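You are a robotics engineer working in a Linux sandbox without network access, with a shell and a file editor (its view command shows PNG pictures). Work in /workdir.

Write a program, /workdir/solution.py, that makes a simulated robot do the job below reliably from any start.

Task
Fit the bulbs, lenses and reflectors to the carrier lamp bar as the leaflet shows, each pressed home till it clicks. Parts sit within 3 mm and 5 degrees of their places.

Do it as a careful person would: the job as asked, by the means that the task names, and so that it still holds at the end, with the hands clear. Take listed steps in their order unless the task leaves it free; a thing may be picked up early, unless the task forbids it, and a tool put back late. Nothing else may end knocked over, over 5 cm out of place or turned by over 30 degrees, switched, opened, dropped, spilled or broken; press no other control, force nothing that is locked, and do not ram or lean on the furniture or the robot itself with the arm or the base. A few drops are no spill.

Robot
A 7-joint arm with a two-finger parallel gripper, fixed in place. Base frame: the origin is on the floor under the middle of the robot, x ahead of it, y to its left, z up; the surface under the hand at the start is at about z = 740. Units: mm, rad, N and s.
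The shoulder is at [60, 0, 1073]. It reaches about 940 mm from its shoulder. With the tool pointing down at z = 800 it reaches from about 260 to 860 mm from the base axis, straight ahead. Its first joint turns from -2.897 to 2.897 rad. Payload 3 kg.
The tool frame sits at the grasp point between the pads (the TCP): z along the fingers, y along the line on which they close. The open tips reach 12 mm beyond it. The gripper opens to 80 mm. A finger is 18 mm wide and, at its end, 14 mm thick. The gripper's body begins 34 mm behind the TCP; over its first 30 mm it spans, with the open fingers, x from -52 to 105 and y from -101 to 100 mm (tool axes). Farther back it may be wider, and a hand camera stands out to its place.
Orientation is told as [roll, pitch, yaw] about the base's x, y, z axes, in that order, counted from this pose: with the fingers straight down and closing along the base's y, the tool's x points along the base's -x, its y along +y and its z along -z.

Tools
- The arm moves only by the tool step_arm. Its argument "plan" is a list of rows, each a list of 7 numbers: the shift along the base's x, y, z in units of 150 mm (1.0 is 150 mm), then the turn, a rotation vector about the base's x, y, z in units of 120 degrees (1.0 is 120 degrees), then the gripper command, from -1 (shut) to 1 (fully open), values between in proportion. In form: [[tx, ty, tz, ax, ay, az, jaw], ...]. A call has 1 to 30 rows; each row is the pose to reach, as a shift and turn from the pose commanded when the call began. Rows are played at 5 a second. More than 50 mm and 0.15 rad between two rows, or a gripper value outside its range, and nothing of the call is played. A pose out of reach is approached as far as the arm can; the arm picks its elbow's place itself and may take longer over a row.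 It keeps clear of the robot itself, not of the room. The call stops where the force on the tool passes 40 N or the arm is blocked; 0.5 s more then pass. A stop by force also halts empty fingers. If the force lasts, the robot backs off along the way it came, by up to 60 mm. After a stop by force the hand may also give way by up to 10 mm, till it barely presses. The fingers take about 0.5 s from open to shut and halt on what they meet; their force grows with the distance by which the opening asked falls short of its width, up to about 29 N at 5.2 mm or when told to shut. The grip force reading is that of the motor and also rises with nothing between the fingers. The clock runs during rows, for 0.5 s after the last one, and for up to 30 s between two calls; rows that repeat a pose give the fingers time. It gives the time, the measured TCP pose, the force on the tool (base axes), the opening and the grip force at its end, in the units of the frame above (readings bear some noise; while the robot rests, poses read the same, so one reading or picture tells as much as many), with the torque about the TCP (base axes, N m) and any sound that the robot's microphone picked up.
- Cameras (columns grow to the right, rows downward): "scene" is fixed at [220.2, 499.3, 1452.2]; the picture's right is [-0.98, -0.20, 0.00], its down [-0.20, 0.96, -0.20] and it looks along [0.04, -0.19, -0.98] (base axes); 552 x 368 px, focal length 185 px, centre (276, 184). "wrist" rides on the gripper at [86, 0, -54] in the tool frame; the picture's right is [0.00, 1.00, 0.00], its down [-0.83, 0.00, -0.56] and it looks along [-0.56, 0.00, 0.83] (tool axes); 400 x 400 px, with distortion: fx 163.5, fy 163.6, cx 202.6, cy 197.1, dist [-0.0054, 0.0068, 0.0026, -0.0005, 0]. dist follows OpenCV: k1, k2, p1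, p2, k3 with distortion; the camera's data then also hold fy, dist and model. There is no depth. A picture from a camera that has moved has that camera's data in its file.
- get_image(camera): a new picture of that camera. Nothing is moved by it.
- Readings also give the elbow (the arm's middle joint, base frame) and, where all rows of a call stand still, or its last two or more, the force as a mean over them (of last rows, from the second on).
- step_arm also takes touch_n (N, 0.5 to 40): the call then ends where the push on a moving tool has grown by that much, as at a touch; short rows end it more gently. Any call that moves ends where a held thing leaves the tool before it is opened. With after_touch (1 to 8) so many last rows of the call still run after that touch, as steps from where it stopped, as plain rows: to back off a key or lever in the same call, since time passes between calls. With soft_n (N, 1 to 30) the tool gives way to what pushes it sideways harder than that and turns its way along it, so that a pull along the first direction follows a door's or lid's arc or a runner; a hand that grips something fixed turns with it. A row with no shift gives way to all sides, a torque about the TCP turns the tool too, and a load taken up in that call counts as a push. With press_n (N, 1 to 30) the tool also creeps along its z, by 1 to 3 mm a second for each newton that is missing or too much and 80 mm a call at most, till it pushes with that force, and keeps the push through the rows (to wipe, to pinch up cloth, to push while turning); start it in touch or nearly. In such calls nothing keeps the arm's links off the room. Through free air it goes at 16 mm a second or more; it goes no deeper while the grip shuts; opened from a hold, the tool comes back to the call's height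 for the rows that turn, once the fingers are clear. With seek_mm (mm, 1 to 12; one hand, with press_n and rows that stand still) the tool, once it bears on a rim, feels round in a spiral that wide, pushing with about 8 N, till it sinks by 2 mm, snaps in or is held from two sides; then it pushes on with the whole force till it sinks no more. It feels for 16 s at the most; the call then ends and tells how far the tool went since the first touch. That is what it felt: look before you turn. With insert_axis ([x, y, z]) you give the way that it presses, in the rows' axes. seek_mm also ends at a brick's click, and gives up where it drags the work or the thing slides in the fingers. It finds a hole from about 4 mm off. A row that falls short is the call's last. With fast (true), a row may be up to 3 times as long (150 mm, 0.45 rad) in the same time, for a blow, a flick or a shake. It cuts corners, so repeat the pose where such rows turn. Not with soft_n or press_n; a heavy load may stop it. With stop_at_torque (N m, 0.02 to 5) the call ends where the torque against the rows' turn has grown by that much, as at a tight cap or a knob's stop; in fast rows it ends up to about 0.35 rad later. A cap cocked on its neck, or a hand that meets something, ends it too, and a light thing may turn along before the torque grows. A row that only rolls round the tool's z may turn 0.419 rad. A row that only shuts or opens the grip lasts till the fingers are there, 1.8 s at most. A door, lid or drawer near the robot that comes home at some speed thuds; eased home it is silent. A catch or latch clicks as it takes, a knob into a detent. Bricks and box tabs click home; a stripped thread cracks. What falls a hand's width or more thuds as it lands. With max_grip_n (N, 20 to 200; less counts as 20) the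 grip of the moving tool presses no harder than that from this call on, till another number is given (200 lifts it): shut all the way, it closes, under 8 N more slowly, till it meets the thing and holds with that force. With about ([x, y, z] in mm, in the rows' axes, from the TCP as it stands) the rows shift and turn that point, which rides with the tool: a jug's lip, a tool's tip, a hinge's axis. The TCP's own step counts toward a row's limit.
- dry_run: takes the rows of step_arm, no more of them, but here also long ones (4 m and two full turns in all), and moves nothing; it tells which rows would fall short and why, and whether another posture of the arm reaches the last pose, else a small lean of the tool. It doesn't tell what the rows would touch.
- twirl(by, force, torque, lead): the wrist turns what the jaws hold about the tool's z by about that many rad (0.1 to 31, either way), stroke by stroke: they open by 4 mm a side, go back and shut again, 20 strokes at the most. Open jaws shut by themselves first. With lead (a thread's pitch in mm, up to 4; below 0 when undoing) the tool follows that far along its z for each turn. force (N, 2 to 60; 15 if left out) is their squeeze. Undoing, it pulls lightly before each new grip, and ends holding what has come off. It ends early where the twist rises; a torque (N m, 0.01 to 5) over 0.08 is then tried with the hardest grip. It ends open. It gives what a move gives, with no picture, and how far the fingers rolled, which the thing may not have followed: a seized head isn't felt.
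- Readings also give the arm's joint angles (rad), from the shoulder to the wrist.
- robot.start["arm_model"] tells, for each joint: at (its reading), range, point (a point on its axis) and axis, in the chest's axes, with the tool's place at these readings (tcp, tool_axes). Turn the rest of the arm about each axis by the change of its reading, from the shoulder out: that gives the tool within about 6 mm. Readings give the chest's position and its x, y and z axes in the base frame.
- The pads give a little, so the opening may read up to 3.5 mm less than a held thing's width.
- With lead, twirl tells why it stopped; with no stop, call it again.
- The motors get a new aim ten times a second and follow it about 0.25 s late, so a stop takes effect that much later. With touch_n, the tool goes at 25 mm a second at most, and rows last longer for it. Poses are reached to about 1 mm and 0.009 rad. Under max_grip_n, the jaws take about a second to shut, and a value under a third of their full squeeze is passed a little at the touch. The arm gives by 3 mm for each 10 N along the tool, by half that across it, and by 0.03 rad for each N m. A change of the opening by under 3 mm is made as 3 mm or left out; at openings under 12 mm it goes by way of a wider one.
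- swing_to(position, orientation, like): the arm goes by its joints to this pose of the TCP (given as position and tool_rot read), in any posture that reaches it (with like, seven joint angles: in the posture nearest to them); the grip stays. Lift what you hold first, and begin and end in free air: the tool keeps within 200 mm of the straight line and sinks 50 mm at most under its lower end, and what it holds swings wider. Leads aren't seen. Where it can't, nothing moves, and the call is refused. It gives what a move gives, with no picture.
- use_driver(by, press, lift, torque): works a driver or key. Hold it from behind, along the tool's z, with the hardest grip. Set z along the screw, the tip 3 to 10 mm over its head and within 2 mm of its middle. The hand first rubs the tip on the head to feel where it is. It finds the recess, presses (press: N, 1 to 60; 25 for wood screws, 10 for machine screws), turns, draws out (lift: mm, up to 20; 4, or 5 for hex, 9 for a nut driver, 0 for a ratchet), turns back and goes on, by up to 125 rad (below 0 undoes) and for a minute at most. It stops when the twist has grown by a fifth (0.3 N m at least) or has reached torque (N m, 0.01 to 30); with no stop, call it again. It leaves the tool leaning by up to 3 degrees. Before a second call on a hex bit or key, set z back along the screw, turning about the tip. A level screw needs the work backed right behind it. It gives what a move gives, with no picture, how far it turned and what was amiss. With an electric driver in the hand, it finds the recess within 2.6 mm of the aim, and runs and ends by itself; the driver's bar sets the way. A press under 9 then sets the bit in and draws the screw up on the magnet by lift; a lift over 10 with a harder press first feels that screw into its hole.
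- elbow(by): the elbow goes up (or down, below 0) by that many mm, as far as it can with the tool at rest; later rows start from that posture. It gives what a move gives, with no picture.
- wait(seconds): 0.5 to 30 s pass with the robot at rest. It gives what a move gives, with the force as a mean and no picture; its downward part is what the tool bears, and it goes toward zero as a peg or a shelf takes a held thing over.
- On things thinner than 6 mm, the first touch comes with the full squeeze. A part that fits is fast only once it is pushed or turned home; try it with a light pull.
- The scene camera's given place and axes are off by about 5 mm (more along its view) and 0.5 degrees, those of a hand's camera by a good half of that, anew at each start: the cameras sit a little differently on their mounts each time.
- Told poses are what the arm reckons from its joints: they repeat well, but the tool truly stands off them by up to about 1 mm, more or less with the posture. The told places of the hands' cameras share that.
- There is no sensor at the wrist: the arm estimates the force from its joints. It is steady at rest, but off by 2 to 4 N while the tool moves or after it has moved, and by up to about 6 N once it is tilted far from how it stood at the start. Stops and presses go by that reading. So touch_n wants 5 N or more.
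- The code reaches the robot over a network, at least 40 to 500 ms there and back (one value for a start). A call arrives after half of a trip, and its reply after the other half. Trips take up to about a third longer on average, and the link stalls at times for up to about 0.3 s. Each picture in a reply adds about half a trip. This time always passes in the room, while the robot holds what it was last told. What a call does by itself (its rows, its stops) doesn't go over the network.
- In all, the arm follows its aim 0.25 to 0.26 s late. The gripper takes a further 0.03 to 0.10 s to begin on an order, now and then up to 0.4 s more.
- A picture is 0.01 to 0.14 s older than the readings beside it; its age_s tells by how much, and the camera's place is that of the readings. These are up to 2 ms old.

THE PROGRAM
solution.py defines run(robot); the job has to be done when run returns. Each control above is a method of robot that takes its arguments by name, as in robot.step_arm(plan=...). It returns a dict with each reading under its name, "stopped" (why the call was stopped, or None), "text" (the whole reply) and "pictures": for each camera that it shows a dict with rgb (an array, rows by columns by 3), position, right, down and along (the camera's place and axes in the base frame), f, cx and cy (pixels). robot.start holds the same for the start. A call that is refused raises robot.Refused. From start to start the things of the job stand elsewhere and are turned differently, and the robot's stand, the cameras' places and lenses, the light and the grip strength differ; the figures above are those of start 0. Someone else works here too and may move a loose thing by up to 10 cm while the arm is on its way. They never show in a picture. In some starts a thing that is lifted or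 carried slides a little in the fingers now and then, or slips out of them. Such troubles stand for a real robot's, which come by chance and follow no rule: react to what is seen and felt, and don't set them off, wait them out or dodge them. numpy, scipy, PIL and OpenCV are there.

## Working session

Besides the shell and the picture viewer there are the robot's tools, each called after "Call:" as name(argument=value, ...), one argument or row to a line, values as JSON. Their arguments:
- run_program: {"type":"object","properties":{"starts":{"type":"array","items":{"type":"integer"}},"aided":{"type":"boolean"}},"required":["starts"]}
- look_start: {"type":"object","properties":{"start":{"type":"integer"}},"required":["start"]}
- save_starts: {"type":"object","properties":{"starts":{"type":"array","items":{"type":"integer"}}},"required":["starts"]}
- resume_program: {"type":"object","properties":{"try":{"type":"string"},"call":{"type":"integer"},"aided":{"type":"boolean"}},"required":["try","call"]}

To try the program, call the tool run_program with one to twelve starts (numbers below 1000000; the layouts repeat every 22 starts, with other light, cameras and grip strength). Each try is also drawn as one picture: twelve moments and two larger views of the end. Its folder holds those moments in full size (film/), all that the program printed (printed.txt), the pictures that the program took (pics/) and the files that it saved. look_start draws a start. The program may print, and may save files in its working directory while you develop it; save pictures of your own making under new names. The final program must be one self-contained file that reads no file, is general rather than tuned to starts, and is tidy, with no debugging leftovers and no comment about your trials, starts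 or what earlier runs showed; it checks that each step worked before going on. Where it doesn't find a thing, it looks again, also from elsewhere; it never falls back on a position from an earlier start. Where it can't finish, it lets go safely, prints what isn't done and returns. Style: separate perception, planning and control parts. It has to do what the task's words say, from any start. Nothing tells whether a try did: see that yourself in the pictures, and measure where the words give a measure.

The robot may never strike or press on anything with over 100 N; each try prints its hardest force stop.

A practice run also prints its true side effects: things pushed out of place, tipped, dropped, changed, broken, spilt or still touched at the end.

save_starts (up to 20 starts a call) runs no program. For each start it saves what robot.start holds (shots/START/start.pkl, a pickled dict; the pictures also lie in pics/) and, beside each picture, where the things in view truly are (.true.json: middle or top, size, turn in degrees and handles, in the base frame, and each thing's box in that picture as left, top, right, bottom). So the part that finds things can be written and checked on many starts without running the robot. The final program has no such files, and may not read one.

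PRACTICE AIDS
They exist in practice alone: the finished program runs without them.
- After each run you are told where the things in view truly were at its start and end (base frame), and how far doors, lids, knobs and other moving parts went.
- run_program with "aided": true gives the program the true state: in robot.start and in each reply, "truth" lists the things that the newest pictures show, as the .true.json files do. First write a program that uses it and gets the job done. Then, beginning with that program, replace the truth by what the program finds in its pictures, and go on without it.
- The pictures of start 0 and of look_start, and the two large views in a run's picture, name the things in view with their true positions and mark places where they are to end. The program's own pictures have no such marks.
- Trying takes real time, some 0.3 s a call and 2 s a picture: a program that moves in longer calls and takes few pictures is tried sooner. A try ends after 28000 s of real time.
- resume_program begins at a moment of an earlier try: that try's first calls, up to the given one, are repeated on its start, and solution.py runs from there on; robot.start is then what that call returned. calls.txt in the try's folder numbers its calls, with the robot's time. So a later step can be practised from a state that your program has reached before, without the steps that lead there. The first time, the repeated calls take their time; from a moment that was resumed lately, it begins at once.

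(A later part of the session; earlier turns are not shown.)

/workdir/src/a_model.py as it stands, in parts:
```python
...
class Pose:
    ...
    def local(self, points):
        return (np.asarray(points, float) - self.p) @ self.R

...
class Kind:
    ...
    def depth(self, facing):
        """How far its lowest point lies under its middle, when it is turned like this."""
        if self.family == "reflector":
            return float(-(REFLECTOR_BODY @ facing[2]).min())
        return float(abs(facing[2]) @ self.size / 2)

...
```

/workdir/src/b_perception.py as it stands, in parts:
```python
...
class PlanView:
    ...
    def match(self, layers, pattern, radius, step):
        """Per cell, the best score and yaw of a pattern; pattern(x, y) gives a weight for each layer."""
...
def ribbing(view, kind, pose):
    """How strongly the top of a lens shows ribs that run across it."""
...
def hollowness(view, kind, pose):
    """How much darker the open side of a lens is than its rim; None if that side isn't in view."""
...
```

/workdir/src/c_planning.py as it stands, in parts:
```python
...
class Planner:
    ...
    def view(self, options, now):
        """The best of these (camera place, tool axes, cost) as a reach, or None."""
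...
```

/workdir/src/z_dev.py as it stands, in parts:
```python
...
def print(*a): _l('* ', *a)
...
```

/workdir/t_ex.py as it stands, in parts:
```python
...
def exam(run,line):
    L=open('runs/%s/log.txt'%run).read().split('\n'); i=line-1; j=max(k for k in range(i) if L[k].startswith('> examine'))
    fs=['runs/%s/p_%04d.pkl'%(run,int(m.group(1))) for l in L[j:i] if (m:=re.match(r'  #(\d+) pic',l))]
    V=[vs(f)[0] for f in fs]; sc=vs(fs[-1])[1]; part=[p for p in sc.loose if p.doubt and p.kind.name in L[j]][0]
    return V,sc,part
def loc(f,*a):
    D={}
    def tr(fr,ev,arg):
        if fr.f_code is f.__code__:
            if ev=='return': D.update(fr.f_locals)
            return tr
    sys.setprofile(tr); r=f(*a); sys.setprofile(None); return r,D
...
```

```bash
cd /workdir && sed -n 1,380p src/b_perception.py
```

```text
# ======================================================================================
# Perception
# ======================================================================================

class View:
    """A picture with its camera's model and its colours as seen against the table's wood."""

    WOOD = np.array([0.2, 0.33, 4.75])

    def __init__(self, picture, hand=None, opening=80.0):
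        self.rgb = np.asarray(picture["rgb"], np.float32)
        self.told = Pose(np.array(picture["position"], float),
                         np.array([picture["right"], picture["down"], picture["along"]], float).T)
        self.camera, self.hand, self.opening = self.told, hand, opening
        self.focal = np.array([picture["f"], picture.get("fy", picture["f"])], float)
        self.centre = np.array([picture["cx"], picture["cy"]], float)
        self.distortion = np.array(picture.get("dist", np.zeros(5)), float)
        self.free = np.ones(self.rgb.shape[:2], bool)
        self._sort_colours()
        self.mount(np.zeros(6))

    def mounted(self, error):
        """The camera's pose, given its mounting error: a shift and a turn in its own axes."""
        return self.told @ Pose(error[:3], turn(error[3:]))

    def mount(self, error):
        """Take up the mounting error, and mark the pixels that the hand itself hides."""
        self.camera = self.mounted(error)
        if self.hand is None:
            return self
        hidden = np.zeros(self.free.shape, np.uint8)
        for box in finger_boxes(self.opening):
            outline = cv2.convexHull(self.project(self.hand(box_corners(*box))).astype(np.float32))
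            cv2.fillConvexPoly(hidden, np.round(outline).astype(np.int32), 1)
        hidden[int(self.project(self.hand([26.0, 0.0, -34.0]))[1]) - 6:] = 1
        self.free = cv2.dilate(hidden, np.ones((7, 7), np.uint8)) == 0
        return self

    def _sort_colours(self):
        red, green, blue = np.log(cv2.GaussianBlur(self.rgb, (0, 0), 0.6) + 4).transpose(2, 0, 1)
        self.grey = cv2.GaussianBlur(self.rgb.mean(2), (0, 0), 0.6)
        tones = np.dstack([red - green, green - blue, np.log(self.grey + 4)])
        woody = np.all(abs(tones - self.WOOD) < [0.17, 0.15, 0.9], axis=2)
        wood = np.median(tones[woody], axis=0) if woody.mean() > 0.1 else self.WOOD
        self.redness, self.yellowness, self.lightness = (tones - wood).astype(np.float32).transpose(2, 0, 1)
        warmth = self.redness + self.yellowness
        shade = np.clip(-self.lightness, 0.0, 1.9)
        vivid = ramp(warmth - shade * (0.2 + 0.17 * shade), 0.4, 0.85)     # wood looks warmer in the shade
        ambery = ramp(self.yellowness / np.maximum(warmth, 0.1), 0.15, 0.4)
        neutral = ramp(-warmth, 0.12, 0.32)
        dark = ramp(-self.lightness, 0.7, 1.3)
        white = neutral * ramp(self.lightness, -0.35, 0.05)
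        narrow_dark = ramp(cv2.morphologyEx(self.lightness, cv2.MORPH_BLACKHAT, np.ones((11, 11), np.uint8)), 0.2, 0.7)
        glare = np.maximum(ramp(-self.yellowness, 0.1, 0.2) * ramp(self.lightness, -0.5, -0.1),
                           ramp(self.lightness, 0.25, 0.4))
        self.share = {"red": vivid * (1 - ambery), "amber": vivid * ambery, "white": white, "dark": dark * (1 - vivid),
                      "cap": np.maximum(narrow_dark, neutral - white), "glare": glare * (1 - vivid),
                      "black": ramp(shade * (0.2 + 0.17 * shade) - warmth, 0.2, 0.5) * ramp(shade, 0.2, 0.5),
                      "wood": (1 - vivid) * (1 - neutral) * (1 - dark) * ramp(self.yellowness, -0.17, -0.09)}

    def project(self, points, camera=None):
        local = (camera or self.camera).local(points)
        depth = np.maximum(local[..., 2], 1.0)
        x, y = np.clip(local[..., 0] / depth, -2.5, 2.5), np.clip(local[..., 1] / depth, -2.5, 2.5)
        k1, k2, p1, p2, k3 = self.distortion
        r2 = x * x + y * y
        radial = 1 + r2 * (k1 + r2 * (k2 + r2 * k3))
        bent = np.stack([x * radial + 2 * p1 * x * y + p2 * (r2 + 2 * x * x),
                         y * radial + p1 * (r2 + 2 * y * y) + 2 * p2 * x * y], axis=-1)
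        return bent * self.focal + self.centre

    def rays(self, pixels):
        matrix = np.array([[self.focal[0], 0, self.centre[0]], [0, self.focal[1], self.centre[1]], [0, 0, 1]])
        ideal = cv2.undistortPoints(np.asarray(pixels, float).reshape(-1, 1, 2), matrix, self.distortion)[:, 0]
        return np.c_[ideal, np.ones(len(ideal))] @ self.camera.R.T

    def on_plane(self, pixels, height):
        """Where the rays of these pixels meet the level plane at this height."""
        rays = self.rays(pixels)
        return self.camera.p + rays * ((height - self.camera.p[2]) / np.minimum(rays[:, 2], -1e-3))[:, None]

    def showing(self, solids, margin=2.0):
        """The pixels whose rays meet one of these solids, each grown by the margin."""
        rows, columns = np.mgrid[0.5:self.free.shape[0]:2, 0.5:self.free.shape[1]:2]
        rays = self.rays(np.c_[columns.ravel(), rows.ravel()])
        met = np.zeros(len(rays), bool)
        for solid in solids:
            rate = solid.normals @ rays.T + 1e-12
            length = (solid.offsets + margin - solid.normals @ self.camera.p)[:, None] / rate
            met |= np.where(rate < 0, length, 0).max(0) < np.where(rate > 0, length, np.inf).min(0)
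        return np.kron(met.reshape(rows.shape), np.ones((2, 2), bool))

    def sample(self, image, points):
        """The image's values at these places, and whether each place is in sight."""
        pixels = self.project(points).astype(np.float32)
        grid = pixels.reshape(-1, pixels.shape[-2], 2)
        values, free = (cv2.remap(np.asarray(layer, np.float32), grid, None, cv2.INTER_LINEAR).reshape(pixels.shape[:-1])
                        for layer in (image, self.free))
        return values, (free > 0.99) & (self.camera.local(points)[..., 2] > 20)

    def detail(self, point):
        """Pixels per mm at this place."""
        return float(self.focal[0] / np.linalg.norm(point - self.camera.p))


class PlanView:
    """A level square grid, onto which the pictures of several views are laid."""

    def __init__(self, frame, half, cell):
        self.frame, self.cell = frame, cell
        self.x, self.y = (np.arange(-h, h + 0.01, cell) for h in half)
        self.points = frame(np.dstack([*np.meshgrid(self.x, self.y), np.zeros((len(self.y), len(self.x)))]))

    def blend(self, views, layer, sharpness=0.0):
        """The mean of the views' layers, the nearer views weighing more; 0 where none sees."""
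        total, weights = 0.0, 1e-12
        for view in views:
            values, seen = view.sample(layer(view), self.points)
            weight = seen * (400 / np.linalg.norm(self.points - view.camera.p, axis=2)) ** sharpness
            total, weights = total + weight * values, weights + weight
        return (total / weights).astype(np.float32)

    def match(self, layers, pattern, radius, step):
        """Per cell, the best score and yaw of a pattern; pattern(x, y) gives a weight for each layer."""
        span = np.arange(-int(radius / self.cell), int(radius / self.cell) + 1) * self.cell
        x, y = np.meshgrid(span, span)
        angles = np.arange(0, np.pi, step)
        best, best_yaw = np.full(layers[0].shape, -np.inf), np.zeros(layers[0].shape)
        for angle in angles:
            c, s = np.cos(angle), np.sin(angle)
            score = sum(cv2.filter2D(layer, -1, weights.astype(np.float32), borderType=cv2.BORDER_CONSTANT)
                        for layer, weights in zip(layers, pattern(c * x + s * y, c * y - s * x)))
            best_yaw[score > best] = angle + self.frame.yaw
            best = np.maximum(best, score)
        return best, best_yaw


def evenly(region):
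    return region / max(region.sum(), 1)


# ---- The bar --------------------------------------------------------------------------

def spot_bar(views, table, least, near=None):
    """The bar's rough pose, as a dark strip with a white label on wood; None if it isn't seen."""
    def pattern(x, y):
        def within(half_x, half_y):
            return (abs(x) < half_x) & (abs(y) < half_y)
        label, body = within(*LABEL_HALF), within(*BAR_HALF)
        border = within(BAR_HALF[0] + 35, BAR_HALF[1] + 35) & ~within(BAR_HALF[0] + 5, BAR_HALF[1] + 10)
        return 0.4 * evenly(body & ~label), 0.3 * evenly(label), 0.3 * evenly(border)

    middle, half, cell = ((0.0, 0.0), (1100, 1100), 7.0) if near is None else (near.p[:2], (480, 480), 4.0)
    plan = PlanView(flat_pose(*middle, table + BAR_TOP, 0.0), half, cell)
    layers = [plan.blend(views, lambda view: 2 * view.share[name] - 1, 3) for name in ("dark", "white", "wood")]
    score, yaw = plan.match(layers, pattern, 335, deg(2))
    at = np.unravel_index(score.argmax(), score.shape)
    return flat_pose(*plan.points[at][:2], table, yaw[at]) if score[at] > least else None


def right_way_round(views, bar):
    """The bar's pose with x running from left to right: the label's red line is its lower one."""
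    x, y = np.meshgrid(np.linspace(-45, 45, 46), np.linspace(3, 17, 8))
    redness = []
    for side in (-1, 1):
        samples = [view.sample(view.redness, bar(np.dstack([x, side * y, 0 * x + BAR_TOP]))) for view in views]
        redness.append(np.concatenate([values[seen] for values, seen in samples]).mean())
    return bar if redness[0] > redness[1] else Pose(bar.p, bar.R @ about_z(np.pi))


def bar_edges(eye):
    """Points on the bar's edges as seen from eye, in the bar's frame.

    Gives the points, their outward normals and 1 or -1 for a lighter or darker inside.
    """
    edges = []

    def rectangle(x0, x1, half_y, z, contrast, count, all_round=False):
        corners = np.array([[x0, -half_y, z], [x1, -half_y, z], [x1, half_y, z], [x0, half_y, z]])
        for a, b in zip(corners, np.roll(corners, -1, axis=0)):
            normal = np.cross(b - a, UP) / np.linalg.norm(b - a)
            if all_round or (eye - a) @ normal < 0:
                edges.extend((a + t * (b - a), normal, contrast) for t in np.linspace(0.08, 0.92, count))

    rectangle(-LABEL_HALF[0], LABEL_HALF[0], LABEL_HALF[1], BAR_TOP, 1, 20, all_round=True)
    rectangle(1 - BAR_HALF[0], BAR_HALF[0] - 1, BAR_HALF[1] - 0.4, BAR_TOP - 1.7, -1, 30)
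    for side in (-1, 1):
        for plate in PLATES:
            rectangle(*sorted(side * x for x in plate), PLATE_HALF_WIDTH, PLATE_TOP, 1, 10)
        for kind, (nx, ny) in itertools.product(BULBS, ring(1.0)):
            normal, middle = np.array([nx, ny, 0.0]), np.array([side * kind.station, 0.0, 0.0])
            height = PLATE_TOP if (eye - middle) @ normal > SOCKET_RADIUS else SOCKET_TOP
            edges.append((middle + SOCKET_RADIUS * normal + height * UP, normal, -1))
    points, normals, contrast = (np.array(column) for column in zip(*edges))
    return points + PRINT_RISE * UP, normals, contrast


def find_edges(view, camera, points, normals, contrast, reach):
    """Look up to reach pixels across each model edge for the step in brightness."""
    pixels = view.project(points, camera)
    along = view.project(points + 0.1 * np.cross(normals, UP), camera) - pixels
    along /= np.linalg.norm(along, axis=1)[:, None] + 1e-9
    across = along[:, ::-1] * [1, -1]
    across *= np.sign(((view.project(points + 0.1 * normals, camera) - pixels) * across).sum(1))[:, None]
    offsets = np.arange(-reach - 1, reach + 1.01, 0.25)
    lines = pixels[:, None] + offsets[None, :, None] * across[:, None]
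    profile = sum(map_coordinates(view.grey, (lines + k * along[:, None]).T[::-1], order=1).T for k in (-1, 0, 1)) / 3
    step, offsets = (profile[:, :-8] - profile[:, 8:]) * contrast[:, None], offsets[4:-4]
    peak, height = step.argmax(1), step.max(1)
    weight = np.maximum(step - 0.6 * height[:, None], 0) * (abs(offsets - offsets[peak][:, None]) < 2)
    found = pixels + ((weight * offsets).sum(1) / (weight.sum(1) + 1e-9))[:, None] * across
    clear = map_coordinates(view.free.astype(np.float32), lines.T[::-1], order=0).min(0) > 0
    return found, across, clear & (height > 10) & (peak > 0) & (peak < len(offsets) - 1)


def fit_bar(views, bar, mount, height_slack=10.0):
    """Fit the bar's pose, the table's height and the camera's mount to the bar's edges.

    Gives the pose, the mounting error and the number of edge points that agree with them.
    """
    lever = np.array([1, 1, 1, 200, 200, 200])
    slack = np.r_[30, 30, height_slack, 30, np.full(6, 8), 0.5, np.ones(3 * len(views))]

    def unpack(x):
        error = mount + x[4:10] / lever
        cameras = [view.mounted(error).shifted(shift) for view, shift in zip(views, x[11:].reshape(-1, 3))]
        return flat_pose(*(bar.p + x[:3]), bar.yaw + x[3] / 200), error, cameras

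    def misses(x):
        pose, _, cameras = unpack(x)
        return np.concatenate([((view.project(pose(points), camera) - found) * across).sum(1) + contrast * x[10]
                               for view, camera, (points, contrast, found, across) in zip(views, cameras, matches)])

    x = np.zeros(len(slack))
    for reach in (8, 5, 3, 2):
        pose, _, cameras = unpack(x)
        matches = []
        for view, camera in zip(views, cameras):
            points, normals, contrast = bar_edges(pose.local(camera.p))
            found, across, good = find_edges(view, camera, pose(points), normals @ pose.R.T, contrast, reach)
            matches.append((points[good], contrast[good], found[good], across[good]))
        x = solve(misses, x, slack, scale=max(0.3, reach / 6))
    return *unpack(x)[:2], int((abs(misses(x)) < 0.7).sum())


class BarTracker:
    """Follows the bar by comparing what shows of its top with a first picture from the same pose."""

    def __init__(self, view, bar):
        self.points = PlanView(flat_pose(0, 0, BAR_TOP, 0), np.add(BAR_HALF, 3), 1.5).points
        self.first, self.seen = view.sample(view.grey, bar(self.points))

    def align(self, view, scene, bar):
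        """The pose near this one in which both pictures agree best, and their correlation."""
        def pattern(image):
            fine, coarse = (cv2.GaussianBlur(image * shown, (0, 0), width) / (cv2.GaussianBlur(shown, (0, 0), width) + 1e-6)
                            for width in (blur, 4 * blur))
            return (fine - coarse)[shown > 0] / 20

        def moved(x):
            return bar @ flat_pose(x[0], x[1], 0, x[2] / 200)

        def look(pose):
            return view.sample(view.grey, pose(self.points))[0]

        for blur in (5.0, 2.5, 0.7):
            covered, seen = view.sample(view.showing(scene.fitted_solids(bar) + scene.upset_solids(), 3.0),
                                        bar(self.points))
            shown = (self.seen & seen & (covered == 0)).astype(np.float32)
            if shown.mean() < 0.1:
                return bar, 0.0
            bar = moved(solve(lambda x: pattern(look(moved(x)) - self.first), np.zeros(3), np.full(3, 30.0),
                              scale=1.0, rounds=8, probe=0.4))
        return bar, float(np.corrcoef(pattern(look(bar)), pattern(self.first))[0, 1])

    def follow(self, view, scene):
        """The bar's pose now, or None if it isn't seen well."""
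        bar, match = self.align(view, scene, scene.bar)
        if match < 0.75 and (rough := spot_bar([view], scene.table, 0.1, scene.bar)):
            yaw = scene.bar.yaw + wrap(rough.yaw - scene.bar.yaw, np.pi)
            bar, match = self.align(view, scene, flat_pose(*rough.p, yaw))
        return bar if match >= 0.75 else None


def solve(misses, x, slack, scale, rounds=4, probe=0.05):
    """Robust Gauss-Newton steps; slack tells how far each unknown may plausibly lie from 0."""
    for _ in range(rounds):
        miss = misses(x)
        slopes = np.array([misses(x + probe * unit) - miss for unit in np.eye(len(x))]).T / probe
        weighted = slopes.T / (1 + (miss / scale) ** 2)
        step = np.linalg.solve(weighted @ slopes + np.diag(slack ** -2.0), -weighted @ miss - x / slack ** 2)
        x = x + step
        if abs(step).max() < 0.02:
            break
    return x


# ---- The parts ------------------------------------------------------------------------

SURE = 0.68     # a find of this quality is taken for a part


def outside(corners, pixels):
    """How many pixels each pixel lies outside the hull of these corners; below 0 inside."""
    hull = corners[cv2.convexHull(corners.astype(np.float32), returnPoints=False)[:, 0]]
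    normals = (np.roll(hull, -1, axis=0) - hull)[:, ::-1] * [1, -1]
    normals /= np.linalg.norm(normals, axis=1)[:, None] + 1e-9
    return (pixels @ normals.T - (hull * normals).sum(1)).max(1)


class Outline:
    """Compares a part's model with the patch of a picture round it."""

    def __init__(self, view, kind, pose, hidden, margin):
        self.view, self.kind = view, kind
        corners = view.project(pose(np.vstack([kind.shell, *kind.cap])))
        low, high = corners.min(0) - margin, corners.max(0) + margin
        stride = max(1, int((high - low).max() / 70))
        columns, rows = np.mgrid[int(low[0]):int(high[0]) + 1:stride, int(low[1]):int(high[1]) + 1:stride].reshape(2, -1)
        self.pixels = np.c_[columns, rows].astype(float)
        at = np.clip(rows, 0, view.free.shape[0] - 1), np.clip(columns, 0, view.free.shape[1] - 1)
        self.seen = view.free[at] & ~hidden[at] & (at[0] == rows) & (at[1] == columns)
        self.colour, self.cap, self.wood = (view.share[name][at] for name in (kind.colour, "cap", "wood"))
        glare = view.share["glare"][at] if kind.colour != "white" else 0.0
        self.weight = self.seen * (1 - glare)

    def draw(self, pose, bleed, soft):
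        def covered(corners, grown):
            return 0.5 - 0.5 * np.tanh((outside(self.view.project(pose(corners)), self.pixels) - grown) / (2 * soft))
        shell = covered(self.kind.shell, bleed)
        if self.kind.family == "lens":
            # Its flanks mirror the table when seen at a slant; only the upper end surely shows its colour.
            corners = pose(self.kind.shell)
            corners[:, 2] = np.maximum(corners[:, 2], corners[:, 2].max() - 12)
            shell = np.clip(self.colour, covered(pose.local(corners), bleed), shell)
        return shell, np.max([0 * shell] + [covered(piece, 0.0) for piece in self.kind.cap], axis=0) * (1 - shell)

    def misses(self, pose, bleed=0.0, soft=0.5):
        shell, cap = self.draw(pose, bleed, soft)
        miss = (shell - self.colour) * self.weight
        if not self.kind.cap:
            return miss
        # A stem is dark or gleams white, as the light falls.
        stem = np.maximum(self.cap, self.colour if self.kind.colour == "white" else 1 - self.weight)
        return np.r_[miss * (1 - cap), 0.7 * (shell + cap - np.maximum(stem, self.colour)) * self.seen,
                     0.7 * shell * self.cap * self.seen]

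    def quality(self, pose):
        """The overlap of model and picture, lowered where the part is partly out of sight."""
        shell, cap = self.draw(pose, 0.0, 0.4)
        distance = outside(self.view.project(pose(self.kind.shell)), self.pixels)
        near = (distance < 5) * self.weight * (1 - cap)
        overlap = (np.minimum(shell, self.colour) * near).sum() / ((np.maximum(shell, self.colour) * near).sum() + 1e-9)
        return float(overlap * min(1.0, 1.15 * (shell * self.seen).sum() / (shell.sum() + 1e-9)))

    def wood_around(self, pose):
        distance = outside(self.view.project(pose(self.kind.shell)), self.pixels)
        around = (distance > 2) & self.seen
        return float(self.wood[around].mean()) if around.any() else 0.0


def fit_pose(view, kind, pose, hidden, moved, slack, stages=((10, 1.5), (5, 0.6))):
    """Fit the pose moved(pose, x) to the picture; gives a Part."""
    for margin, soft in stages:
        outline = Outline(view, kind, pose, hidden, margin)
        x = solve(lambda x: outline.misses(moved(pose, x[1:]), x[0], soft), np.zeros(1 + len(slack)),
                  np.r_[0.5, slack], scale=0.7, rounds=6)
        pose = moved(pose, x[1:])
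    return Part(kind, pose, outline.quality(pose), view.detail(pose.p))


def fit_part(view, kind, pose, hidden):
    """Fit a part that lies on a level surface."""
    def moved(pose, x):
        return Pose(pose.p + [x[0], x[1], 0.0], about_z(x[2] / 20) @ pose.R)
    return fit_pose(view, kind, pose, hidden, moved, [20, 20, 0.01 if kind.family == "reflector" else 20])
```

```bash
cd /workdir && sed -n 380,724p src/b_perception.py
```

```text
def guess_pose(view, kind, pixel, level, hidden):
    """A first pose for a part whose coloured piece shows round this pixel."""
    height = level + kind.size[2] / 2
    middle = (kind.shell.min(0) + kind.shell.max(0)) / 2
    spot = view.on_plane(pixel, height + middle[2])[0] - middle[2] * UP
    period = 2 * np.pi if kind.family == "bulb" else np.pi
    yaws = [0.0] if kind.family == "reflector" else np.arange(0, period, deg(15))
    poses = [Pose(spot - middle[0] * heading(yaw), about_z(yaw)) for yaw in yaws]
    outline = Outline(view, kind, poses[0], hidden, 6 + 0.6 * kind.size[0] * view.detail(spot))
    return min(poses, key=lambda pose: np.square(outline.misses(pose, soft=0.8)).sum()), outline


def blobs(view, colour, hidden):
    """The patches of a colour, largest first: (area, middle pixel, whether an edge of the view cuts it)."""
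    mask = ((view.share[colour] > 0.5) & view.free & ~hidden).astype(np.uint8)
    mask = cv2.morphologyEx(mask, cv2.MORPH_CLOSE, np.ones((3, 3), np.uint8))
    count, labels, stats, middles = cv2.connectedComponentsWithStats(mask)
    fringe = cv2.erode(view.free.astype(np.uint8), np.ones((5, 5), np.uint8), borderValue=0) == 0
    cut = np.bincount(labels[fringe], minlength=count) > 0.5 * np.sqrt(stats[:, cv2.CC_STAT_AREA])
    return sorted(zip(stats[1:, cv2.CC_STAT_AREA], middles[1:], cut[1:]), key=lambda blob: -blob[0])


def spot_parts(view, scene):
    """The loose parts that a view shows on the table."""
    on_bar, on_leaflet = view.showing(scene.bar_solids()), view.showing(scene.leaflet_solids(), 4.0)
    taken = view.showing(scene.fitted_solids() + scene.upset_solids(), 3.0)
    gleaming = view.showing([part.solid() for part in scene.loose if part.kind in COVERS and part.quality > SURE], 0.0)
    found = []
    for colour in ("red", "amber", "white"):
        hidden = taken | (on_bar | on_leaflet | gleaming if colour == "white" else False)
        for area, pixel, cut in blobs(view, colour, hidden):
            spot = view.on_plane(pixel, scene.table + 15)[0]
            steep = view.camera.p[2] - spot[2] > 0.5 * flat_distance(view.camera.p, spot)
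            if area < 8 or not steep or taken[int(pixel[1]), int(pixel[0])] or flat_distance(spot, scene.bar.p) > 750:
                continue
            fits = []
            for kind in (kind for kind in KINDS if kind.colour == colour and not (cut and kind.family == "bulb")):
                expected = cv2.contourArea(cv2.convexHull(view.project(kind.shell + spot).astype(np.float32)))
                if 0.25 * expected < area < 2.5 * expected:
                    guess, outline = guess_pose(view, kind, pixel, scene.table, hidden)
                    if outline.wood_around(guess) > 0.2:
                        fits.append(fit_part(view, kind, guess, hidden))
            best = max(fits, key=lambda part: part.quality, default=None)
            if best is not None and best.quality > 0.45 and stands_free(view, scene, best, on_leaflet):
                found.append(replace(best, quality=min(best.quality, 0.55), detail=0.0) if cut else best)
                taken = taken | view.showing([best.solid()], 1.0)
    return found


def stands_free(view, scene, part, on_leaflet):
    """Whether a find stands on the table, and is no print or reflection on the bar or the leaflet."""
    foot = np.array([*part.pose.p[:2], scene.table])
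    column, row = np.clip(view.project(foot), 0, np.array(on_leaflet.shape[::-1]) - 1).astype(int)
    return not on_leaflet[row, column] and not np.all(np.abs(scene.bar.local(foot)[:2]) < BAR_HALF)


def merge_parts(finds):
    """One part for each spot: the find that was seen best."""
    parts = []
    for find in sorted(finds, key=lambda part: -part.merit):
        if all(flat_distance(find.pose.p, part.pose.p) > (find.kind.size[1] + part.kind.size[1]) / 2 for part in parts):
            parts.append(find)
    return parts


def update_parts(view, scene):
    """Bring the list of loose parts up to date with a view."""
    shown = [part for part in scene.loose if part.upset or part.doubt]
    for find in spot_parts(view, scene):
        same = [part for part in scene.loose if part.kind.colour == find.kind.colour and part not in shown
                and flat_distance(part.pose.p, find.pose.p) < 0.8 * max(part.kind.size[1], find.kind.size[1])]
        if same:
            part = min(same, key=lambda part: flat_distance(part.pose.p, find.pose.p))
            moved = find.quality > 0.85 and flat_distance(part.pose.p, find.pose.p) > 4 + 4 / find.detail
            if find.quality > SURE and (moved or find.merit > part.merit):
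                part.kind, part.pose, part.quality, part.detail = find.kind, find.pose, find.quality, find.detail
            shown.append(part)
        elif find.quality > SURE:
            scene.loose.append(find)
            shown.append(find)
    scene.loose = [part for part in scene.loose if part in shown or not is_gone(view, scene, part)]


def colour_share(view, part, hidden):
    """How much of a part's outline shows its colour, and how much of it is in sight."""
    outline = Outline(view, part.kind, part.pose, hidden, 3)
    shell = outside(view.project(part.pose(part.kind.shell)), outline.pixels) < 0
    return (float((shell * outline.weight * outline.colour).sum() / ((shell * outline.weight).sum() + 1e-9)),
            float((shell * outline.seen).sum() / (shell.sum() + 1e-9)))


def is_gone(view, scene, part):
    """Whether a view shows clearly that the part is no longer where it was."""
    if view.detail(part.pose.p) < 0.4 or not view.sample(view.grey, part.pose.p[None])[1][0]:
        return False
    sight = np.linspace(part.pose.p, view.camera.p, 60)
    if any(solid.distance(sight).min() < 4 for solid in scene.solids(without=(part,))):
        return False
    share, seen = colour_share(view, part, ~view.free)
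    return seen > 0.9 and share < 0.25


def has_moved(view, part):
    """Whether a near view shows the part off its known pose; the more often that was wrong, the more it takes."""
    share, seen = colour_share(view, part, ~view.free)
    fit = fit_part(view, part.kind, part.pose, ~view.free)
    lever = 10 if part.kind.family == "bulb" else 0.4 * part.kind.size[0]
    off = max(flat_distance(fit.pose.p, part.pose.p), lever * abs(wrap(fit.pose.yaw - part.pose.yaw)))
    return seen > 0.3 and share < 0.45 - 0.15 * part.failures or fit.quality > 0.8 and off > 5.5 + 4 * part.failures


def face_grid(kind, x, y, face):
    """Points on the top of a lens (face 1) or across its open side (face -1), in its own frame."""
    x, y = np.meshgrid(x, y)
    return np.dstack([x, y, np.full(x.shape, face * kind.size[2] / 2)])


def ribbing(view, kind, pose):
    """How strongly the top of a lens shows ribs that run across it."""
    x = np.arange(7 - kind.size[0] / 2, kind.size[0] / 2 - 6.9, 0.5)
    grid = face_grid(kind, x, np.arange(-20, 20.1, 1.0), 1)
    top, seen = view.sample(np.log(view.rgb[..., :2].sum(2) + 8), pose(grid))
    waves = np.exp(2j * np.pi * x[:, None] / np.arange(4.5, 8.5, 0.05)) * np.hanning(len(x))[:, None]
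    return float(abs(np.gradient(np.median(top, axis=0)) @ waves).max() / len(x)) if seen.all() else 0.0


def ribs_across(view, part):
    """The pose of a square lens, turned so that its ribs run across it as they do on the bar."""
    return max(part.pose, part.pose @ flat_pose(0, 0, 0, np.pi / 2), key=lambda pose: ribbing(view, part.kind, pose))


# ---- Covers that have been upset ------------------------------------------------------

COMPASS = ring(1.0, 24)


@dataclass(frozen=True, eq=False)
class Silhouette:
    """A patch of a picture that no known thing accounts for, told by how far it extends in each direction."""
    view: View
    colour: str
    middle: np.ndarray
    area: float             # as if it lay across the view at the height of the bar, mm^2
    extent: np.ndarray
    whole: np.ndarray       # for each direction, whether nothing hides its edge

    def misses(self, kind, pose):
        corners = REFLECTOR_BODY if self.colour == "dark" else kind.shell
        miss = (self.view.project(pose(corners)) @ COMPASS.T).max(0) - self.extent
        return np.where(self.whole, miss, np.minimum(miss, 0))


def silhouettes(view, scene, colour, without=()):
    """The patches of a colour that are large enough for a cover and belong to no known thing."""
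    known = [part for part in scene.loose if part not in without and not part.doubt]
    known += [Part(kind, scene.place(kind, side)) for kind, side in scene.fitted]
    alike = [part.solid() for part in known if colour in (part.kind.colour, "dark")] + scene.leaflet_solids()
    share = view.share[colour]
    if colour == "dark":
        alike, share = alike + scene.bar_solids(), view.share["black"]
    mask = (share > 0.5) & view.free & ~view.showing(alike, 3.0)
    mask = cv2.morphologyEx(mask.astype(np.uint8), cv2.MORPH_CLOSE, np.ones((3, 3), np.uint8))
    mask = cv2.morphologyEx(mask, cv2.MORPH_OPEN, np.ones((7, 7) if colour == "dark" else (2, 2), np.uint8))
    clear = view.free & ~(view.showing(alike + [part.solid() for part in known], 3.0) & (mask == 0))
    clear = cv2.erode(clear.astype(np.uint8), np.ones((5, 5), np.uint8), borderValue=0) > 0
    found = []
    for contour in cv2.findContours(mask, cv2.RETR_EXTERNAL, cv2.CHAIN_APPROX_SIMPLE)[0]:
        hull = cv2.convexHull(contour)[:, 0]
        middle, reach = (hull.min(0) + hull.max(0)) / 2, hull @ COMPASS.T
        area = cv2.contourArea(hull) / view.detail(view.on_plane(middle, scene.table + BAR_TOP)[0]) ** 2
        if 300 < area < (4500 if colour == "dark" else 25000) and cv2.contourArea(contour) > 60:
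            columns, rows = hull[reach.argmax(0)].T
            found.append(Silhouette(view, colour, middle, area, reach.max(0) + 0.3, clear[rows, columns]))
    return found


def colours_of(kind):
    return (kind.colour, "dark") if kind is REFLECTOR else (kind.colour,)


def spot_strays(view, scene, kind):
    """Places on the table or the bar where an upset cover of this kind may lie."""
    spots = [view.on_plane(patch.middle, scene.table + kind.size[2] / 2)[0] for colour in colours_of(kind)
             for patch in silhouettes(view, scene, colour) if patch.area > 600 and patch.whole.mean() > 0.3]
    return [spot for spot in spots if flat_distance(spot, view.camera.p) < view.camera.p[2] - spot[2]
            and np.all(abs(scene.bar.local(spot)[:2]) < (560, 280))]


def hollowness(view, kind, pose):
    """How much darker the open side of a lens is than its rim; None if that side isn't in view."""
    half_x, half_y = np.array(kind.size[:2]) / 2

    def brightness(x, y):
        return view.sample(np.log(view.rgb[..., 0] + 8), pose(face_grid(kind, x, y, -1)))

    sight = pose.local(view.camera.p) + kind.size[2] / 2 * UP
    x, y, band = np.linspace(8 - half_x, half_x - 8, 14), np.linspace(8 - half_y, half_y - 8, 14), np.arange(0.5, 5)
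    inside, seen = brightness(x, y)
    if sight[2] > -0.3 * np.linalg.norm(sight) or not seen.all():
        return None
    rims = [np.median(brightness(x, side * (half_y - band))[0].max(0)) for side in (-1, 1)]
    rims += [np.median(brightness(side * (half_x - band), y)[0].max(1)) for side in (-1, 1)]
    return float(sorted(rims)[1] - np.percentile(inside, 25))


def measure_cover(views, scene, part):
    """The pose of a cover that may lie in any way, from views of several sides; None if it isn't there."""
    kind, patches = part.kind, []
    for view in views:
        aim, reach = view.project(part.pose.p), 60 * view.detail(part.pose.p)
        for colour in colours_of(kind):
            near = [patch for patch in silhouettes(view, scene, colour, (part,))
                    if np.linalg.norm(patch.middle - aim) < reach]
            if near:
                patches.append(max(near, key=lambda patch: patch.area / (reach + 3 * np.linalg.norm(patch.middle - aim))))
                break
    if len(patches) < 2:
        return None

    def misses(pose):
        return np.concatenate([patch.misses(kind, pose) for patch in patches])

    def misfit(pose):
        cost = np.log1p(np.square(misses(pose) / 1.5)).mean()
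        if kind is REFLECTOR:   # it is red from the front and dark from behind
            fronts = [pose.local(patch.view.camera.p)[2] * (-1 if patch.colour == "dark" else 1) for patch in patches]
            cost += np.mean(np.array(fronts) < -40)
        return cost

    def refined(pose):
        def moved(x):
            return Pose(pose.p + x[:3], turn(x[3:] / 30) @ pose.R)
        for scale in (5.0, 1.5):
            pose = moved(solve(lambda x: misses(moved(x)), np.zeros(6), np.full(6, 10.0), scale, rounds=6, probe=0.3))
        return pose

    def look_of(pose):
        """How well a lens in this pose has its ribs and its hollow where the pictures show them."""
        hollow = [value for view in views if (value := hollowness(view, kind, pose)) is not None]
        ribs = [ribbing(view, kind, pose) for view in views if pose.local(view.camera.p)[2] > 80]
        return (2 * min(max(hollow) - 0.4, 0.6) if hollow else 0.0) + (ramp(max(ribs), 0.001, 0.003) - 0.3 if ribs else 0.0)

    rays = np.array([patch.view.rays(patch.middle)[0] for patch in patches])
    across = np.eye(3) - rays[:, :, None] * rays[:, None] / np.square(rays).sum(1)[:, None, None]
    middle = np.linalg.solve(across.sum(0) + 0.01 * np.eye(3), 0.01 * part.pose.p + sum(
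        flatten @ patch.view.camera.p for flatten, patch in zip(across, patches)))
    seeds = [Pose(middle, about_z(deg(yaw)) @ about_y(deg(tip)) @ about_z(deg(spin))) for yaw in range(0, 360, 30)
             for tip in range(0, 181, 30) for spin in ((0,) if kind is REFLECTOR else (0, 45, 90))]
    pose = min(map(refined, sorted(seeds, key=misfit)[:16]), key=misfit)
    if kind.family == "lens":
        # Its outline says little about which side is open.
        poses = [refined(Pose(pose.p, pose.R @ R)) for R in CUBE_TURNS
                 if (abs(R) @ kind.size)[0] > kind.size[0] - 10 and R[:, 0].sum() > 0]
        pose = max(poses, key=lambda pose: look_of(pose) - misfit(pose))
    whole = np.concatenate([patch.whole for patch in patches])
    agreeing = (abs(misses(pose))[whole] < 3.5).sum()
    return settled(kind, pose, scene.table) if agreeing > max(24, 0.5 * whole.sum()) else None


def settled(kind, pose, table):
    """A measured pose, set square on a face and down on the table where it nearly is so."""
    rest = max((lie[2] for lie in kind.lies()), key=lambda up: up @ pose.R[2])
    R = pose.R @ turn(np.cross(rest, pose.R[2])) if rest @ pose.R[2] > np.cos(deg(15)) else pose.R
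    height = pose.p[2] - kind.depth(R) - table
    return Pose(pose.p - height * UP if height < 7 else pose.p, R)


def is_upset(kind, pose, table):
    """Whether a measured cover does anything but stand upright on the table."""
    return pose.R[2, 2] < 0.99 or pose.p[2] > table + kind.size[2] / 2 + 1


# ---- The other things on the table ----------------------------------------------------

def spot_leaflet(views, scene):
    """The leaflet's front edge, where a wide white sheet meets the wood: (pose, half width) or None."""
    border = []
    for view in views:
        white = (view.share["white"] > 0.5) & view.free & ~view.showing(scene.bar_solids(), 6.0)
        sheet = cv2.morphologyEx(white.astype(np.uint8), cv2.MORPH_CLOSE, np.ones((5, 5), np.uint8))
        sheet = cv2.morphologyEx(sheet, cv2.MORPH_OPEN, np.ones((7, 7), np.uint8))
        _, labels, stats, _ = cv2.connectedComponentsWithStats(sheet)
        sheet *= stats[labels, cv2.CC_STAT_AREA] > 1200     # a bulb is smaller
        wood = cv2.dilate(((view.share["wood"] > 0.5) & view.free).astype(np.uint8), np.ones((7, 7), np.uint8))
        rows, columns = np.nonzero((sheet > cv2.erode(sheet, np.ones((3, 3), np.uint8))) & (wood > 0))
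        if len(rows):
            border.append(view.on_plane(np.c_[columns, rows], scene.table))
    if not border:
        return None
    away = bearing(scene.bar.R[:, 1] * np.sign(scene.bar.R[:, 1] @ scene.bar.p)) - np.pi / 2
    frame = flat_pose(*scene.bar.p, away)
    points = np.vstack(border)
    x, y, _ = frame.local(points).T
    points = points[(abs(x) < 520) & (y > BAR_HALF[1]) & (y < 480)]
    best = np.zeros(0, bool), None
    for yaw in away + deg(np.arange(-40, 40.1, 1.0)):
        depth = flat_pose(*frame.p, yaw).local(points)[:, 1]
        for level in np.arange(0, 500, 4.0):
            on_line = abs(depth - level) < 4
            if on_line.sum() > best[0].sum():
                best = on_line, yaw
    if best[0].sum() < 60:
        return None
    x, y, _ = flat_pose(*frame.p, best[1]).local(points[best[0]]).T
    slope, level = np.polyfit(x, y, 1)
    edge = flat_pose(*frame.p, best[1]) @ flat_pose(0, level, 0, np.arctan(slope))
    # Along that line, the sheet is where its lower margin shows.
    margin = PlanView(edge @ flat_pose(0, 3, 6, 0), (700, 0), 2.0)
    paper = margin.blend(views, lambda view: view.share["white"] - view.share["wood"], 2)[0]
    middle = margin.x[np.convolve(paper, np.ones(int(LEAFLET_HALF_WIDTH) + 1), "same").argmax()]
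    return edge @ flat_pose(middle, 0, 0, 0), LEAFLET_HALF_WIDTH + 3


def spot_blocks(views, scene):
    """The poses of the wooden blocks: tinted bars with a row of three dark holes."""
    def pattern(x, y):
        def within(grown):
            return (abs(x) < BLOCK_SIZE[0] / 2 + grown) & (abs(y) < BLOCK_SIZE[1] / 2 + grown)
        from_hole = np.min([np.hypot(x - at, y) for at in (-BLOCK_PITCH, 0, BLOCK_PITCH)], axis=0)
        return (evenly(from_hole < 4.5) - evenly(within(-4) & (from_hole > 8)),
                evenly(within(-3) & (from_hole > 8)) - evenly(within(14) & ~within(5)))

    def on_table(view):
        return ~view.showing(scene.leaflet_solids() + scene.bar_solids()[:1], 1.0)

    plan = PlanView(scene.bar.shifted(BLOCK_SIZE[2] * UP), (560, 330), 2.5)
    dark = plan.blend(views, lambda view: ramp(-view.lightness, -0.3, 1.5) * on_table(view), 6)
    tint = plan.blend(views, lambda view: ramp(view.yellowness + 0.5 * view.redness, 0, 0.25) * view.share["wood"], 6)
    score, yaw = plan.match([dark, 0.5 * tint], pattern, 90, deg(4))
    blocks = []
    while score.max() > 0.6 and len(blocks) < 4:
        at = np.unravel_index(score.argmax(), score.shape)
        blocks.append(flat_pose(*plan.points[at][:2], scene.table + BLOCK_SIZE[2] / 2, yaw[at]))
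        score[Solid.box(blocks[-1], (BLOCK_SIZE[0] - 10, BLOCK_SIZE[1] - 2, 50)).distance(plan.points) < 0] = 0
    return blocks


def table_spots(scene):
    """A grid of places that surely lie on the table, because they lie among the things that stand on it."""
    marks = [part.pose.p for part in scene.loose if part.quality > 0.84]
    marks += list(scene.bar(box_corners((-BAR_HALF[0], -90, 0), (BAR_HALF[0], 90, 0))))
    x, y = np.meshgrid(np.arange(-600, 601, 18.0), np.arange(-400, 401, 18.0))
    spots = scene.bar(np.c_[x.ravel(), y.ravel(), np.zeros(x.size)])
    return spots[outside(np.array(marks)[:, :2], spots[:, :2]) < 0]
```

```bash
cd /workdir && cat ed.py t_ex.py && sed -n 1,60p t_common.py && cat summ.py sl.sh cl.sh && awk 'length>120 {print FILENAME": "FNR": "length}' src/[a-e]*.py
```

```text
def sub(path, pairs):
    s=open(path).read()
    for a,b in pairs:
        if isinstance(a,tuple):
            i=s.index(a[0]); j=s.index(a[1],i) if a[1] else len(s); s=s[:i]+b+s[j:]
        else:
            assert s.count(a)==1,(path,a,s.count(a)); s=s.replace(a,b)
    open(path,'w').write(s)
# t_ex.py run:line ... : redo an examination offline, draw its views
from t_common import *
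import re
def exam(run,line):
    L=open('runs/%s/log.txt'%run).read().split('\n'); i=line-1; j=max(k for k in range(i) if L[k].startswith('> examine'))
    fs=['runs/%s/p_%04d.pkl'%(run,int(m.group(1))) for l in L[j:i] if (m:=re.match(r'  #(\d+) pic',l))]
    V=[vs(f)[0] for f in fs]; sc=vs(fs[-1])[1]; part=[p for p in sc.loose if p.doubt and p.kind.name in L[j]][0]
    return V,sc,part
def loc(f,*a):
    D={}
    def tr(fr,ev,arg):
        if fr.f_code is f.__code__:
            if ev=='return': D.update(fr.f_locals)
            return tr
    sys.setprofile(tr); r=f(*a); sys.setprofile(None); return r,D
if __name__=='__main__':
    ims=[]
    for a in sys.argv[1:]:
        r,l=a.split(':'); V,sc,part=exam(r,int(l)); p,D=loc(measure_cover,V[1:],sc,part); q=D.get('pose')
        print(a,p is not None,[(x.colour,int(x.area),round(x.whole.mean(),2)) for x in D['patches']],q and (abs(D['misses'](q))[D['whole']]<2.5).mean())
        for v in (V+V)[:6]:
            im=overlay(v,None,[Part(part.kind,q)] if q else [])
            for x in D['patches']:
                if x.view is v: cv2.circle(im,tuple(np.int32(x.middle)),3,(255,255,0),1)
            ims.append(im)
    mont(ims,'v/a.png',3)
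import glob,pickle,time,json,sys,numpy as np,cv2
for f in sorted(glob.glob('/workdir/src/[a-e]_*.py')): exec(compile(open(f).read(),f,'exec'))
from mont import mont
def load(f): return pickle.load(open(f,'rb'))
def view(f,m=None):
    c=load(f); v=View(c,Pose(c['p'],c['R']),c['width']); v.truth=c['truth']; v.f=f
    return v if m is None else v.mount(m)
DIRS=[d for d in sorted(glob.glob('/workdir/runs/01[01]_start*')) if glob.glob(d+'/p_*cal.pkl')]
KN={k.name:k for k in KINDS}
def scene_from(c):
    s=c['scene']; P=lambda t:Pose(*t); sc=Scene(P(s['bar'])); sc.mount=s['mount']; sc.leaflet=s['leaflet'] and (P(s['leaflet'][0]),s['leaflet'][1])
    sc.blocks=[P(b) for b in s['blocks']]; sc.loose=[Part(KN[n],P(p),*r) for n,p,*r in s['loose']]; sc.fitted=[(KN[n],x) for n,x in s['fitted']]
    return sc
def pics(run): return sorted(glob.glob('/workdir/runs/%s/p_*.pkl'%run))
def pic_before(run,line):
    import re
    L=open('/workdir/runs/%s/log.txt'%run).read().split('\n')[:line]
    n=[int(m.group(1)) for l in L if (m:=re.match(r'  #(\d+) pic',l))][-1]
    return '/workdir/runs/%s/p_%04d.pkl'%(run,n)
def vs(f):
    c=load(f); sc=scene_from(c); return view(f,sc.mount),sc
def overlay(v,sc=None,parts=()):
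    im=np.clip(v.rgb[...,::-1],0,255).astype(np.uint8).copy()
    for p in list(parts)+(sc.loose if sc else []):
        if (v.camera.local(p.pose.p)[2]>20):
            h=cv2.convexHull(v.project(p.pose(p.kind.shell)).astype(np.float32)); cv2.polylines(im,[(h*16).astype(np.int32)],True,(0,255,0),1,cv2.LINE_AA,4)
    cv2.putText(im,v.f.split('/')[-2][4:]+' '+v.f[-8:-4],(2,12),0,.45,(255,255,0))
    return im
# compact summary of runs: summ.py runs...
import sys,re,numpy as np
for d in sys.argv[1:]:
    L=open(d.rstrip('/')+'/log.txt').read().split('\n'); out=[]; felt=[]; bar=[]; ins=[]
    for i,l in enumerate(L,1):
        if l.startswith('* ') and 'All parts' not in l: out.append('\n    %d:%s\n   '%(i,l[2:110]))
        elif l.startswith('> lay'): out.append('m')
        elif l.startswith('= examine'): out.append('\n    %d:%s '%(i,re.sub(r"[(),']|\.0",'',l[10:])))
        elif l.startswith('= touch'): out.append('(%s)'%l[2:])
        elif l.startswith('> drag'): out.append('D')
        elif l.startswith('> seek'): out.append('s')
        elif l.startswith('> push'): out.append('p')
        elif l.startswith('> clear'): out.append('C')
        elif l.startswith('= insert'): out.append('|')
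        elif l.startswith('= inspect False'): out.append('(x%d)'%i)
        elif l.startswith('Trace'): out.append('CRASH%d'%i)
        elif 'thud' in l: out.append('THUD%d'%i)
        elif 'REFUSED' in l: out.append('R%d'%i)
        elif re.search(r'stopped',l) and 'touch_n' not in l and 'seek' not in l: out.append('STOP%d'%i)
        if (m:=re.match(r"= bar .*'err', \[(.*?), (.*?)\], (.*?)\)",l)): bar.append([float(x) for x in m.groups()])
        if (m:=re.match(r"= inspect True.*'err', \[(.*?), (.*?),",l)): ins.append(np.hypot(*[float(x) for x in m.groups()]))
    print(d.split('/')[1],''.join(out),*(['bar',np.abs(bar).max(0)] if bar else []),*(['insp %.1f'%max(ins)] if ins else []))
#!/bin/bash
# sl.sh run [from to] : compact step log
grep -nE '^(=|!|\*|> (fit|make_ready|search|free_hand|seek|push|clear_away|drag|lay)|Trace)' runs/$1/log.txt | sed -E "s/'(err|world|tilt|z)', //g; s/[()',]//g; s/([0-9]\.[0-9]{2})[0-9]+/\1/g; s/held /h /; s/inspect/insp/; s/ bulb/B/; s/TROUBLE in//" | cut -c1-140 | sed -n "${2:-1},${3:-400}p"
#!/bin/bash
# cl.sh run from to : compact call log by line numbers
sed -n "$2,$3p" runs/$1/log.txt | sed -E "s/ q \[[^]]*\]//; s/stopped in row ([0-9]+): (.{28}).*('heard': '[a-z]*').*/STOP\1 \2 \3/; s/stopped in row ([0-9]+): (.{28}).*/STOP\1 \2/; s/[(){}',]//g; s/step_ by//; s/insert_axis.*1.0\] p/p/" | cut -c1-170
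src/b_perception.py: 99: 121
src/b_perception.py: 258: 124
src/b_perception.py: 321: 121
src/b_perception.py: 595: 122
src/b_perception.py: 621: 124
src/c_planning.py: 168: 124
src/c_planning.py: 222: 124
src/c_planning.py: 240: 123
src/c_planning.py: 242: 124
src/c_planning.py: 286: 126
src/c_planning.py: 292: 123
src/c_planning.py: 378: 127
src/c_planning.py: 489: 122
src/d_control.py: 50: 121
src/e_job.py: 51: 122
```

```bash
cd /workdir && export OMP_NUM_THREADS=1 OPENBLAS_NUM_THREADS=1 && cat > t_up.py <<'EOF'
from t_ex import *
import glob,re
rows=[]
for d in sorted(glob.glob('runs/02[12]_start*')):
    L=open(d+'/log.txt').read().split('\n')
    for i,l in enumerate(L,1):
        m=re.match(r"= examine (\w+) lens \(.*'tilt', (\d+)\) \('true', ([\d.]+)",l)
        if not m: continue
        est,true=int(m.group(2)),float(m.group(3))
        if abs(est-true)<30 and len(sys.argv)<2: continue
        V,sc,part=exam(d[5:],i); p,D=loc(measure_cover,V[1:],sc,part)
        print(d[5:],i,m.group(1),est,true)
        kind=part.kind
        for q in D['poses']:
            views=V[1:]
            hollow=[round(v,2) for view in views if (v:=hollowness(view,kind,q)) is not None]
            ribs=[round(1000*ribbing(view,kind,q),1) for view in views if q.local(view.camera.p)[2]>80]
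            print('    tilt %3d'%np.degrees(np.arccos(q.R[2,2])),'look %.2f misfit %.2f'%(D['look_of'](q),D['misfit'](q)),hollow,ribs,'h %.1f'%(q.p[2]-kind.depth(q.R)-sc.table))
EOF
python t_up.py
```

```text
022_start54 808 red 90 0.0
    tilt  85 look 0.90 misfit 1.08 [1.04] [0.7, 0.4] h -4.0
    tilt  91 look -0.15 misfit 1.07 [0.14] [2.4] h -2.8
    tilt 176 look 0.21 misfit 1.20 [0.0, -0.0, 0.24, 0.5, -0.01] [] h -2.2
    tilt   2 look 0.70 misfit 1.20 [] [5.1, 9.9, 1.7, 6.1, 11.7] h -0.2
022_start56 269 red 90 0.0
    tilt  83 look 1.16 misfit 1.33 [0.71] [2.7, 1.9] h 18.7
    tilt  94 look 0.07 misfit 1.32 [0.19, 0.21] [2.5] h 19.4
    tilt 175 look -0.01 misfit 1.35 [0.01, -0.03, 0.39, 0.15, -0.07] [] h 20.2
    tilt   4 look 0.70 misfit 1.36 [] [7.6, 5.5, 4.2, 4.6, 22.4] h 22.1
022_start56 378 red 90 0.0
    tilt  89 look 0.76 misfit 1.07 [0.88] [1.2] h -5.5
    tilt  87 look 0.02 misfit 1.06 [0.13] [2.7] h -6.3
    tilt 176 look -0.20 misfit 1.15 [0.03, 0.1, 0.3, 0.05, -0.02] [] h -3.9
    tilt   3 look 0.70 misfit 1.15 [] [1.4, 2.1, 3.6, 5.8, 4.6] h -2.1
022_start60 375 red 90 0.0
    tilt  96 look -0.20 misfit 0.97 [0.19, 0.23] [1.9] h 17.6
    tilt  83 look 0.75 misfit 0.93 [0.54] [2.6, 1.8] h 17.9
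    tilt 171 look 0.11 misfit 1.01 [0.44, 0.06, 0.45, -0.01, 0.03] [] h 17.9
    tilt  11 look 0.70 misfit 1.02 [] [3.2, 4.5, 2.6, 1.8, 12.5] h 18.7
022_start68 830 red 90 0.0
    tilt  98 look 0.97 misfit 1.16 [0.58, 0.76] [2.1] h 17.9
    tilt  79 look -0.35 misfit 1.13 [-0.0] [2.1, 2.5] h 17.6
    tilt 171 look -0.18 misfit 1.14 [0.02, 0.04, 0.31, 0.02, 0.05] [] h 19.8
    tilt   9 look 0.70 misfit 1.15 [] [8.3, 2.3, 3.6, 2.4, 9.3] h 21.1
```

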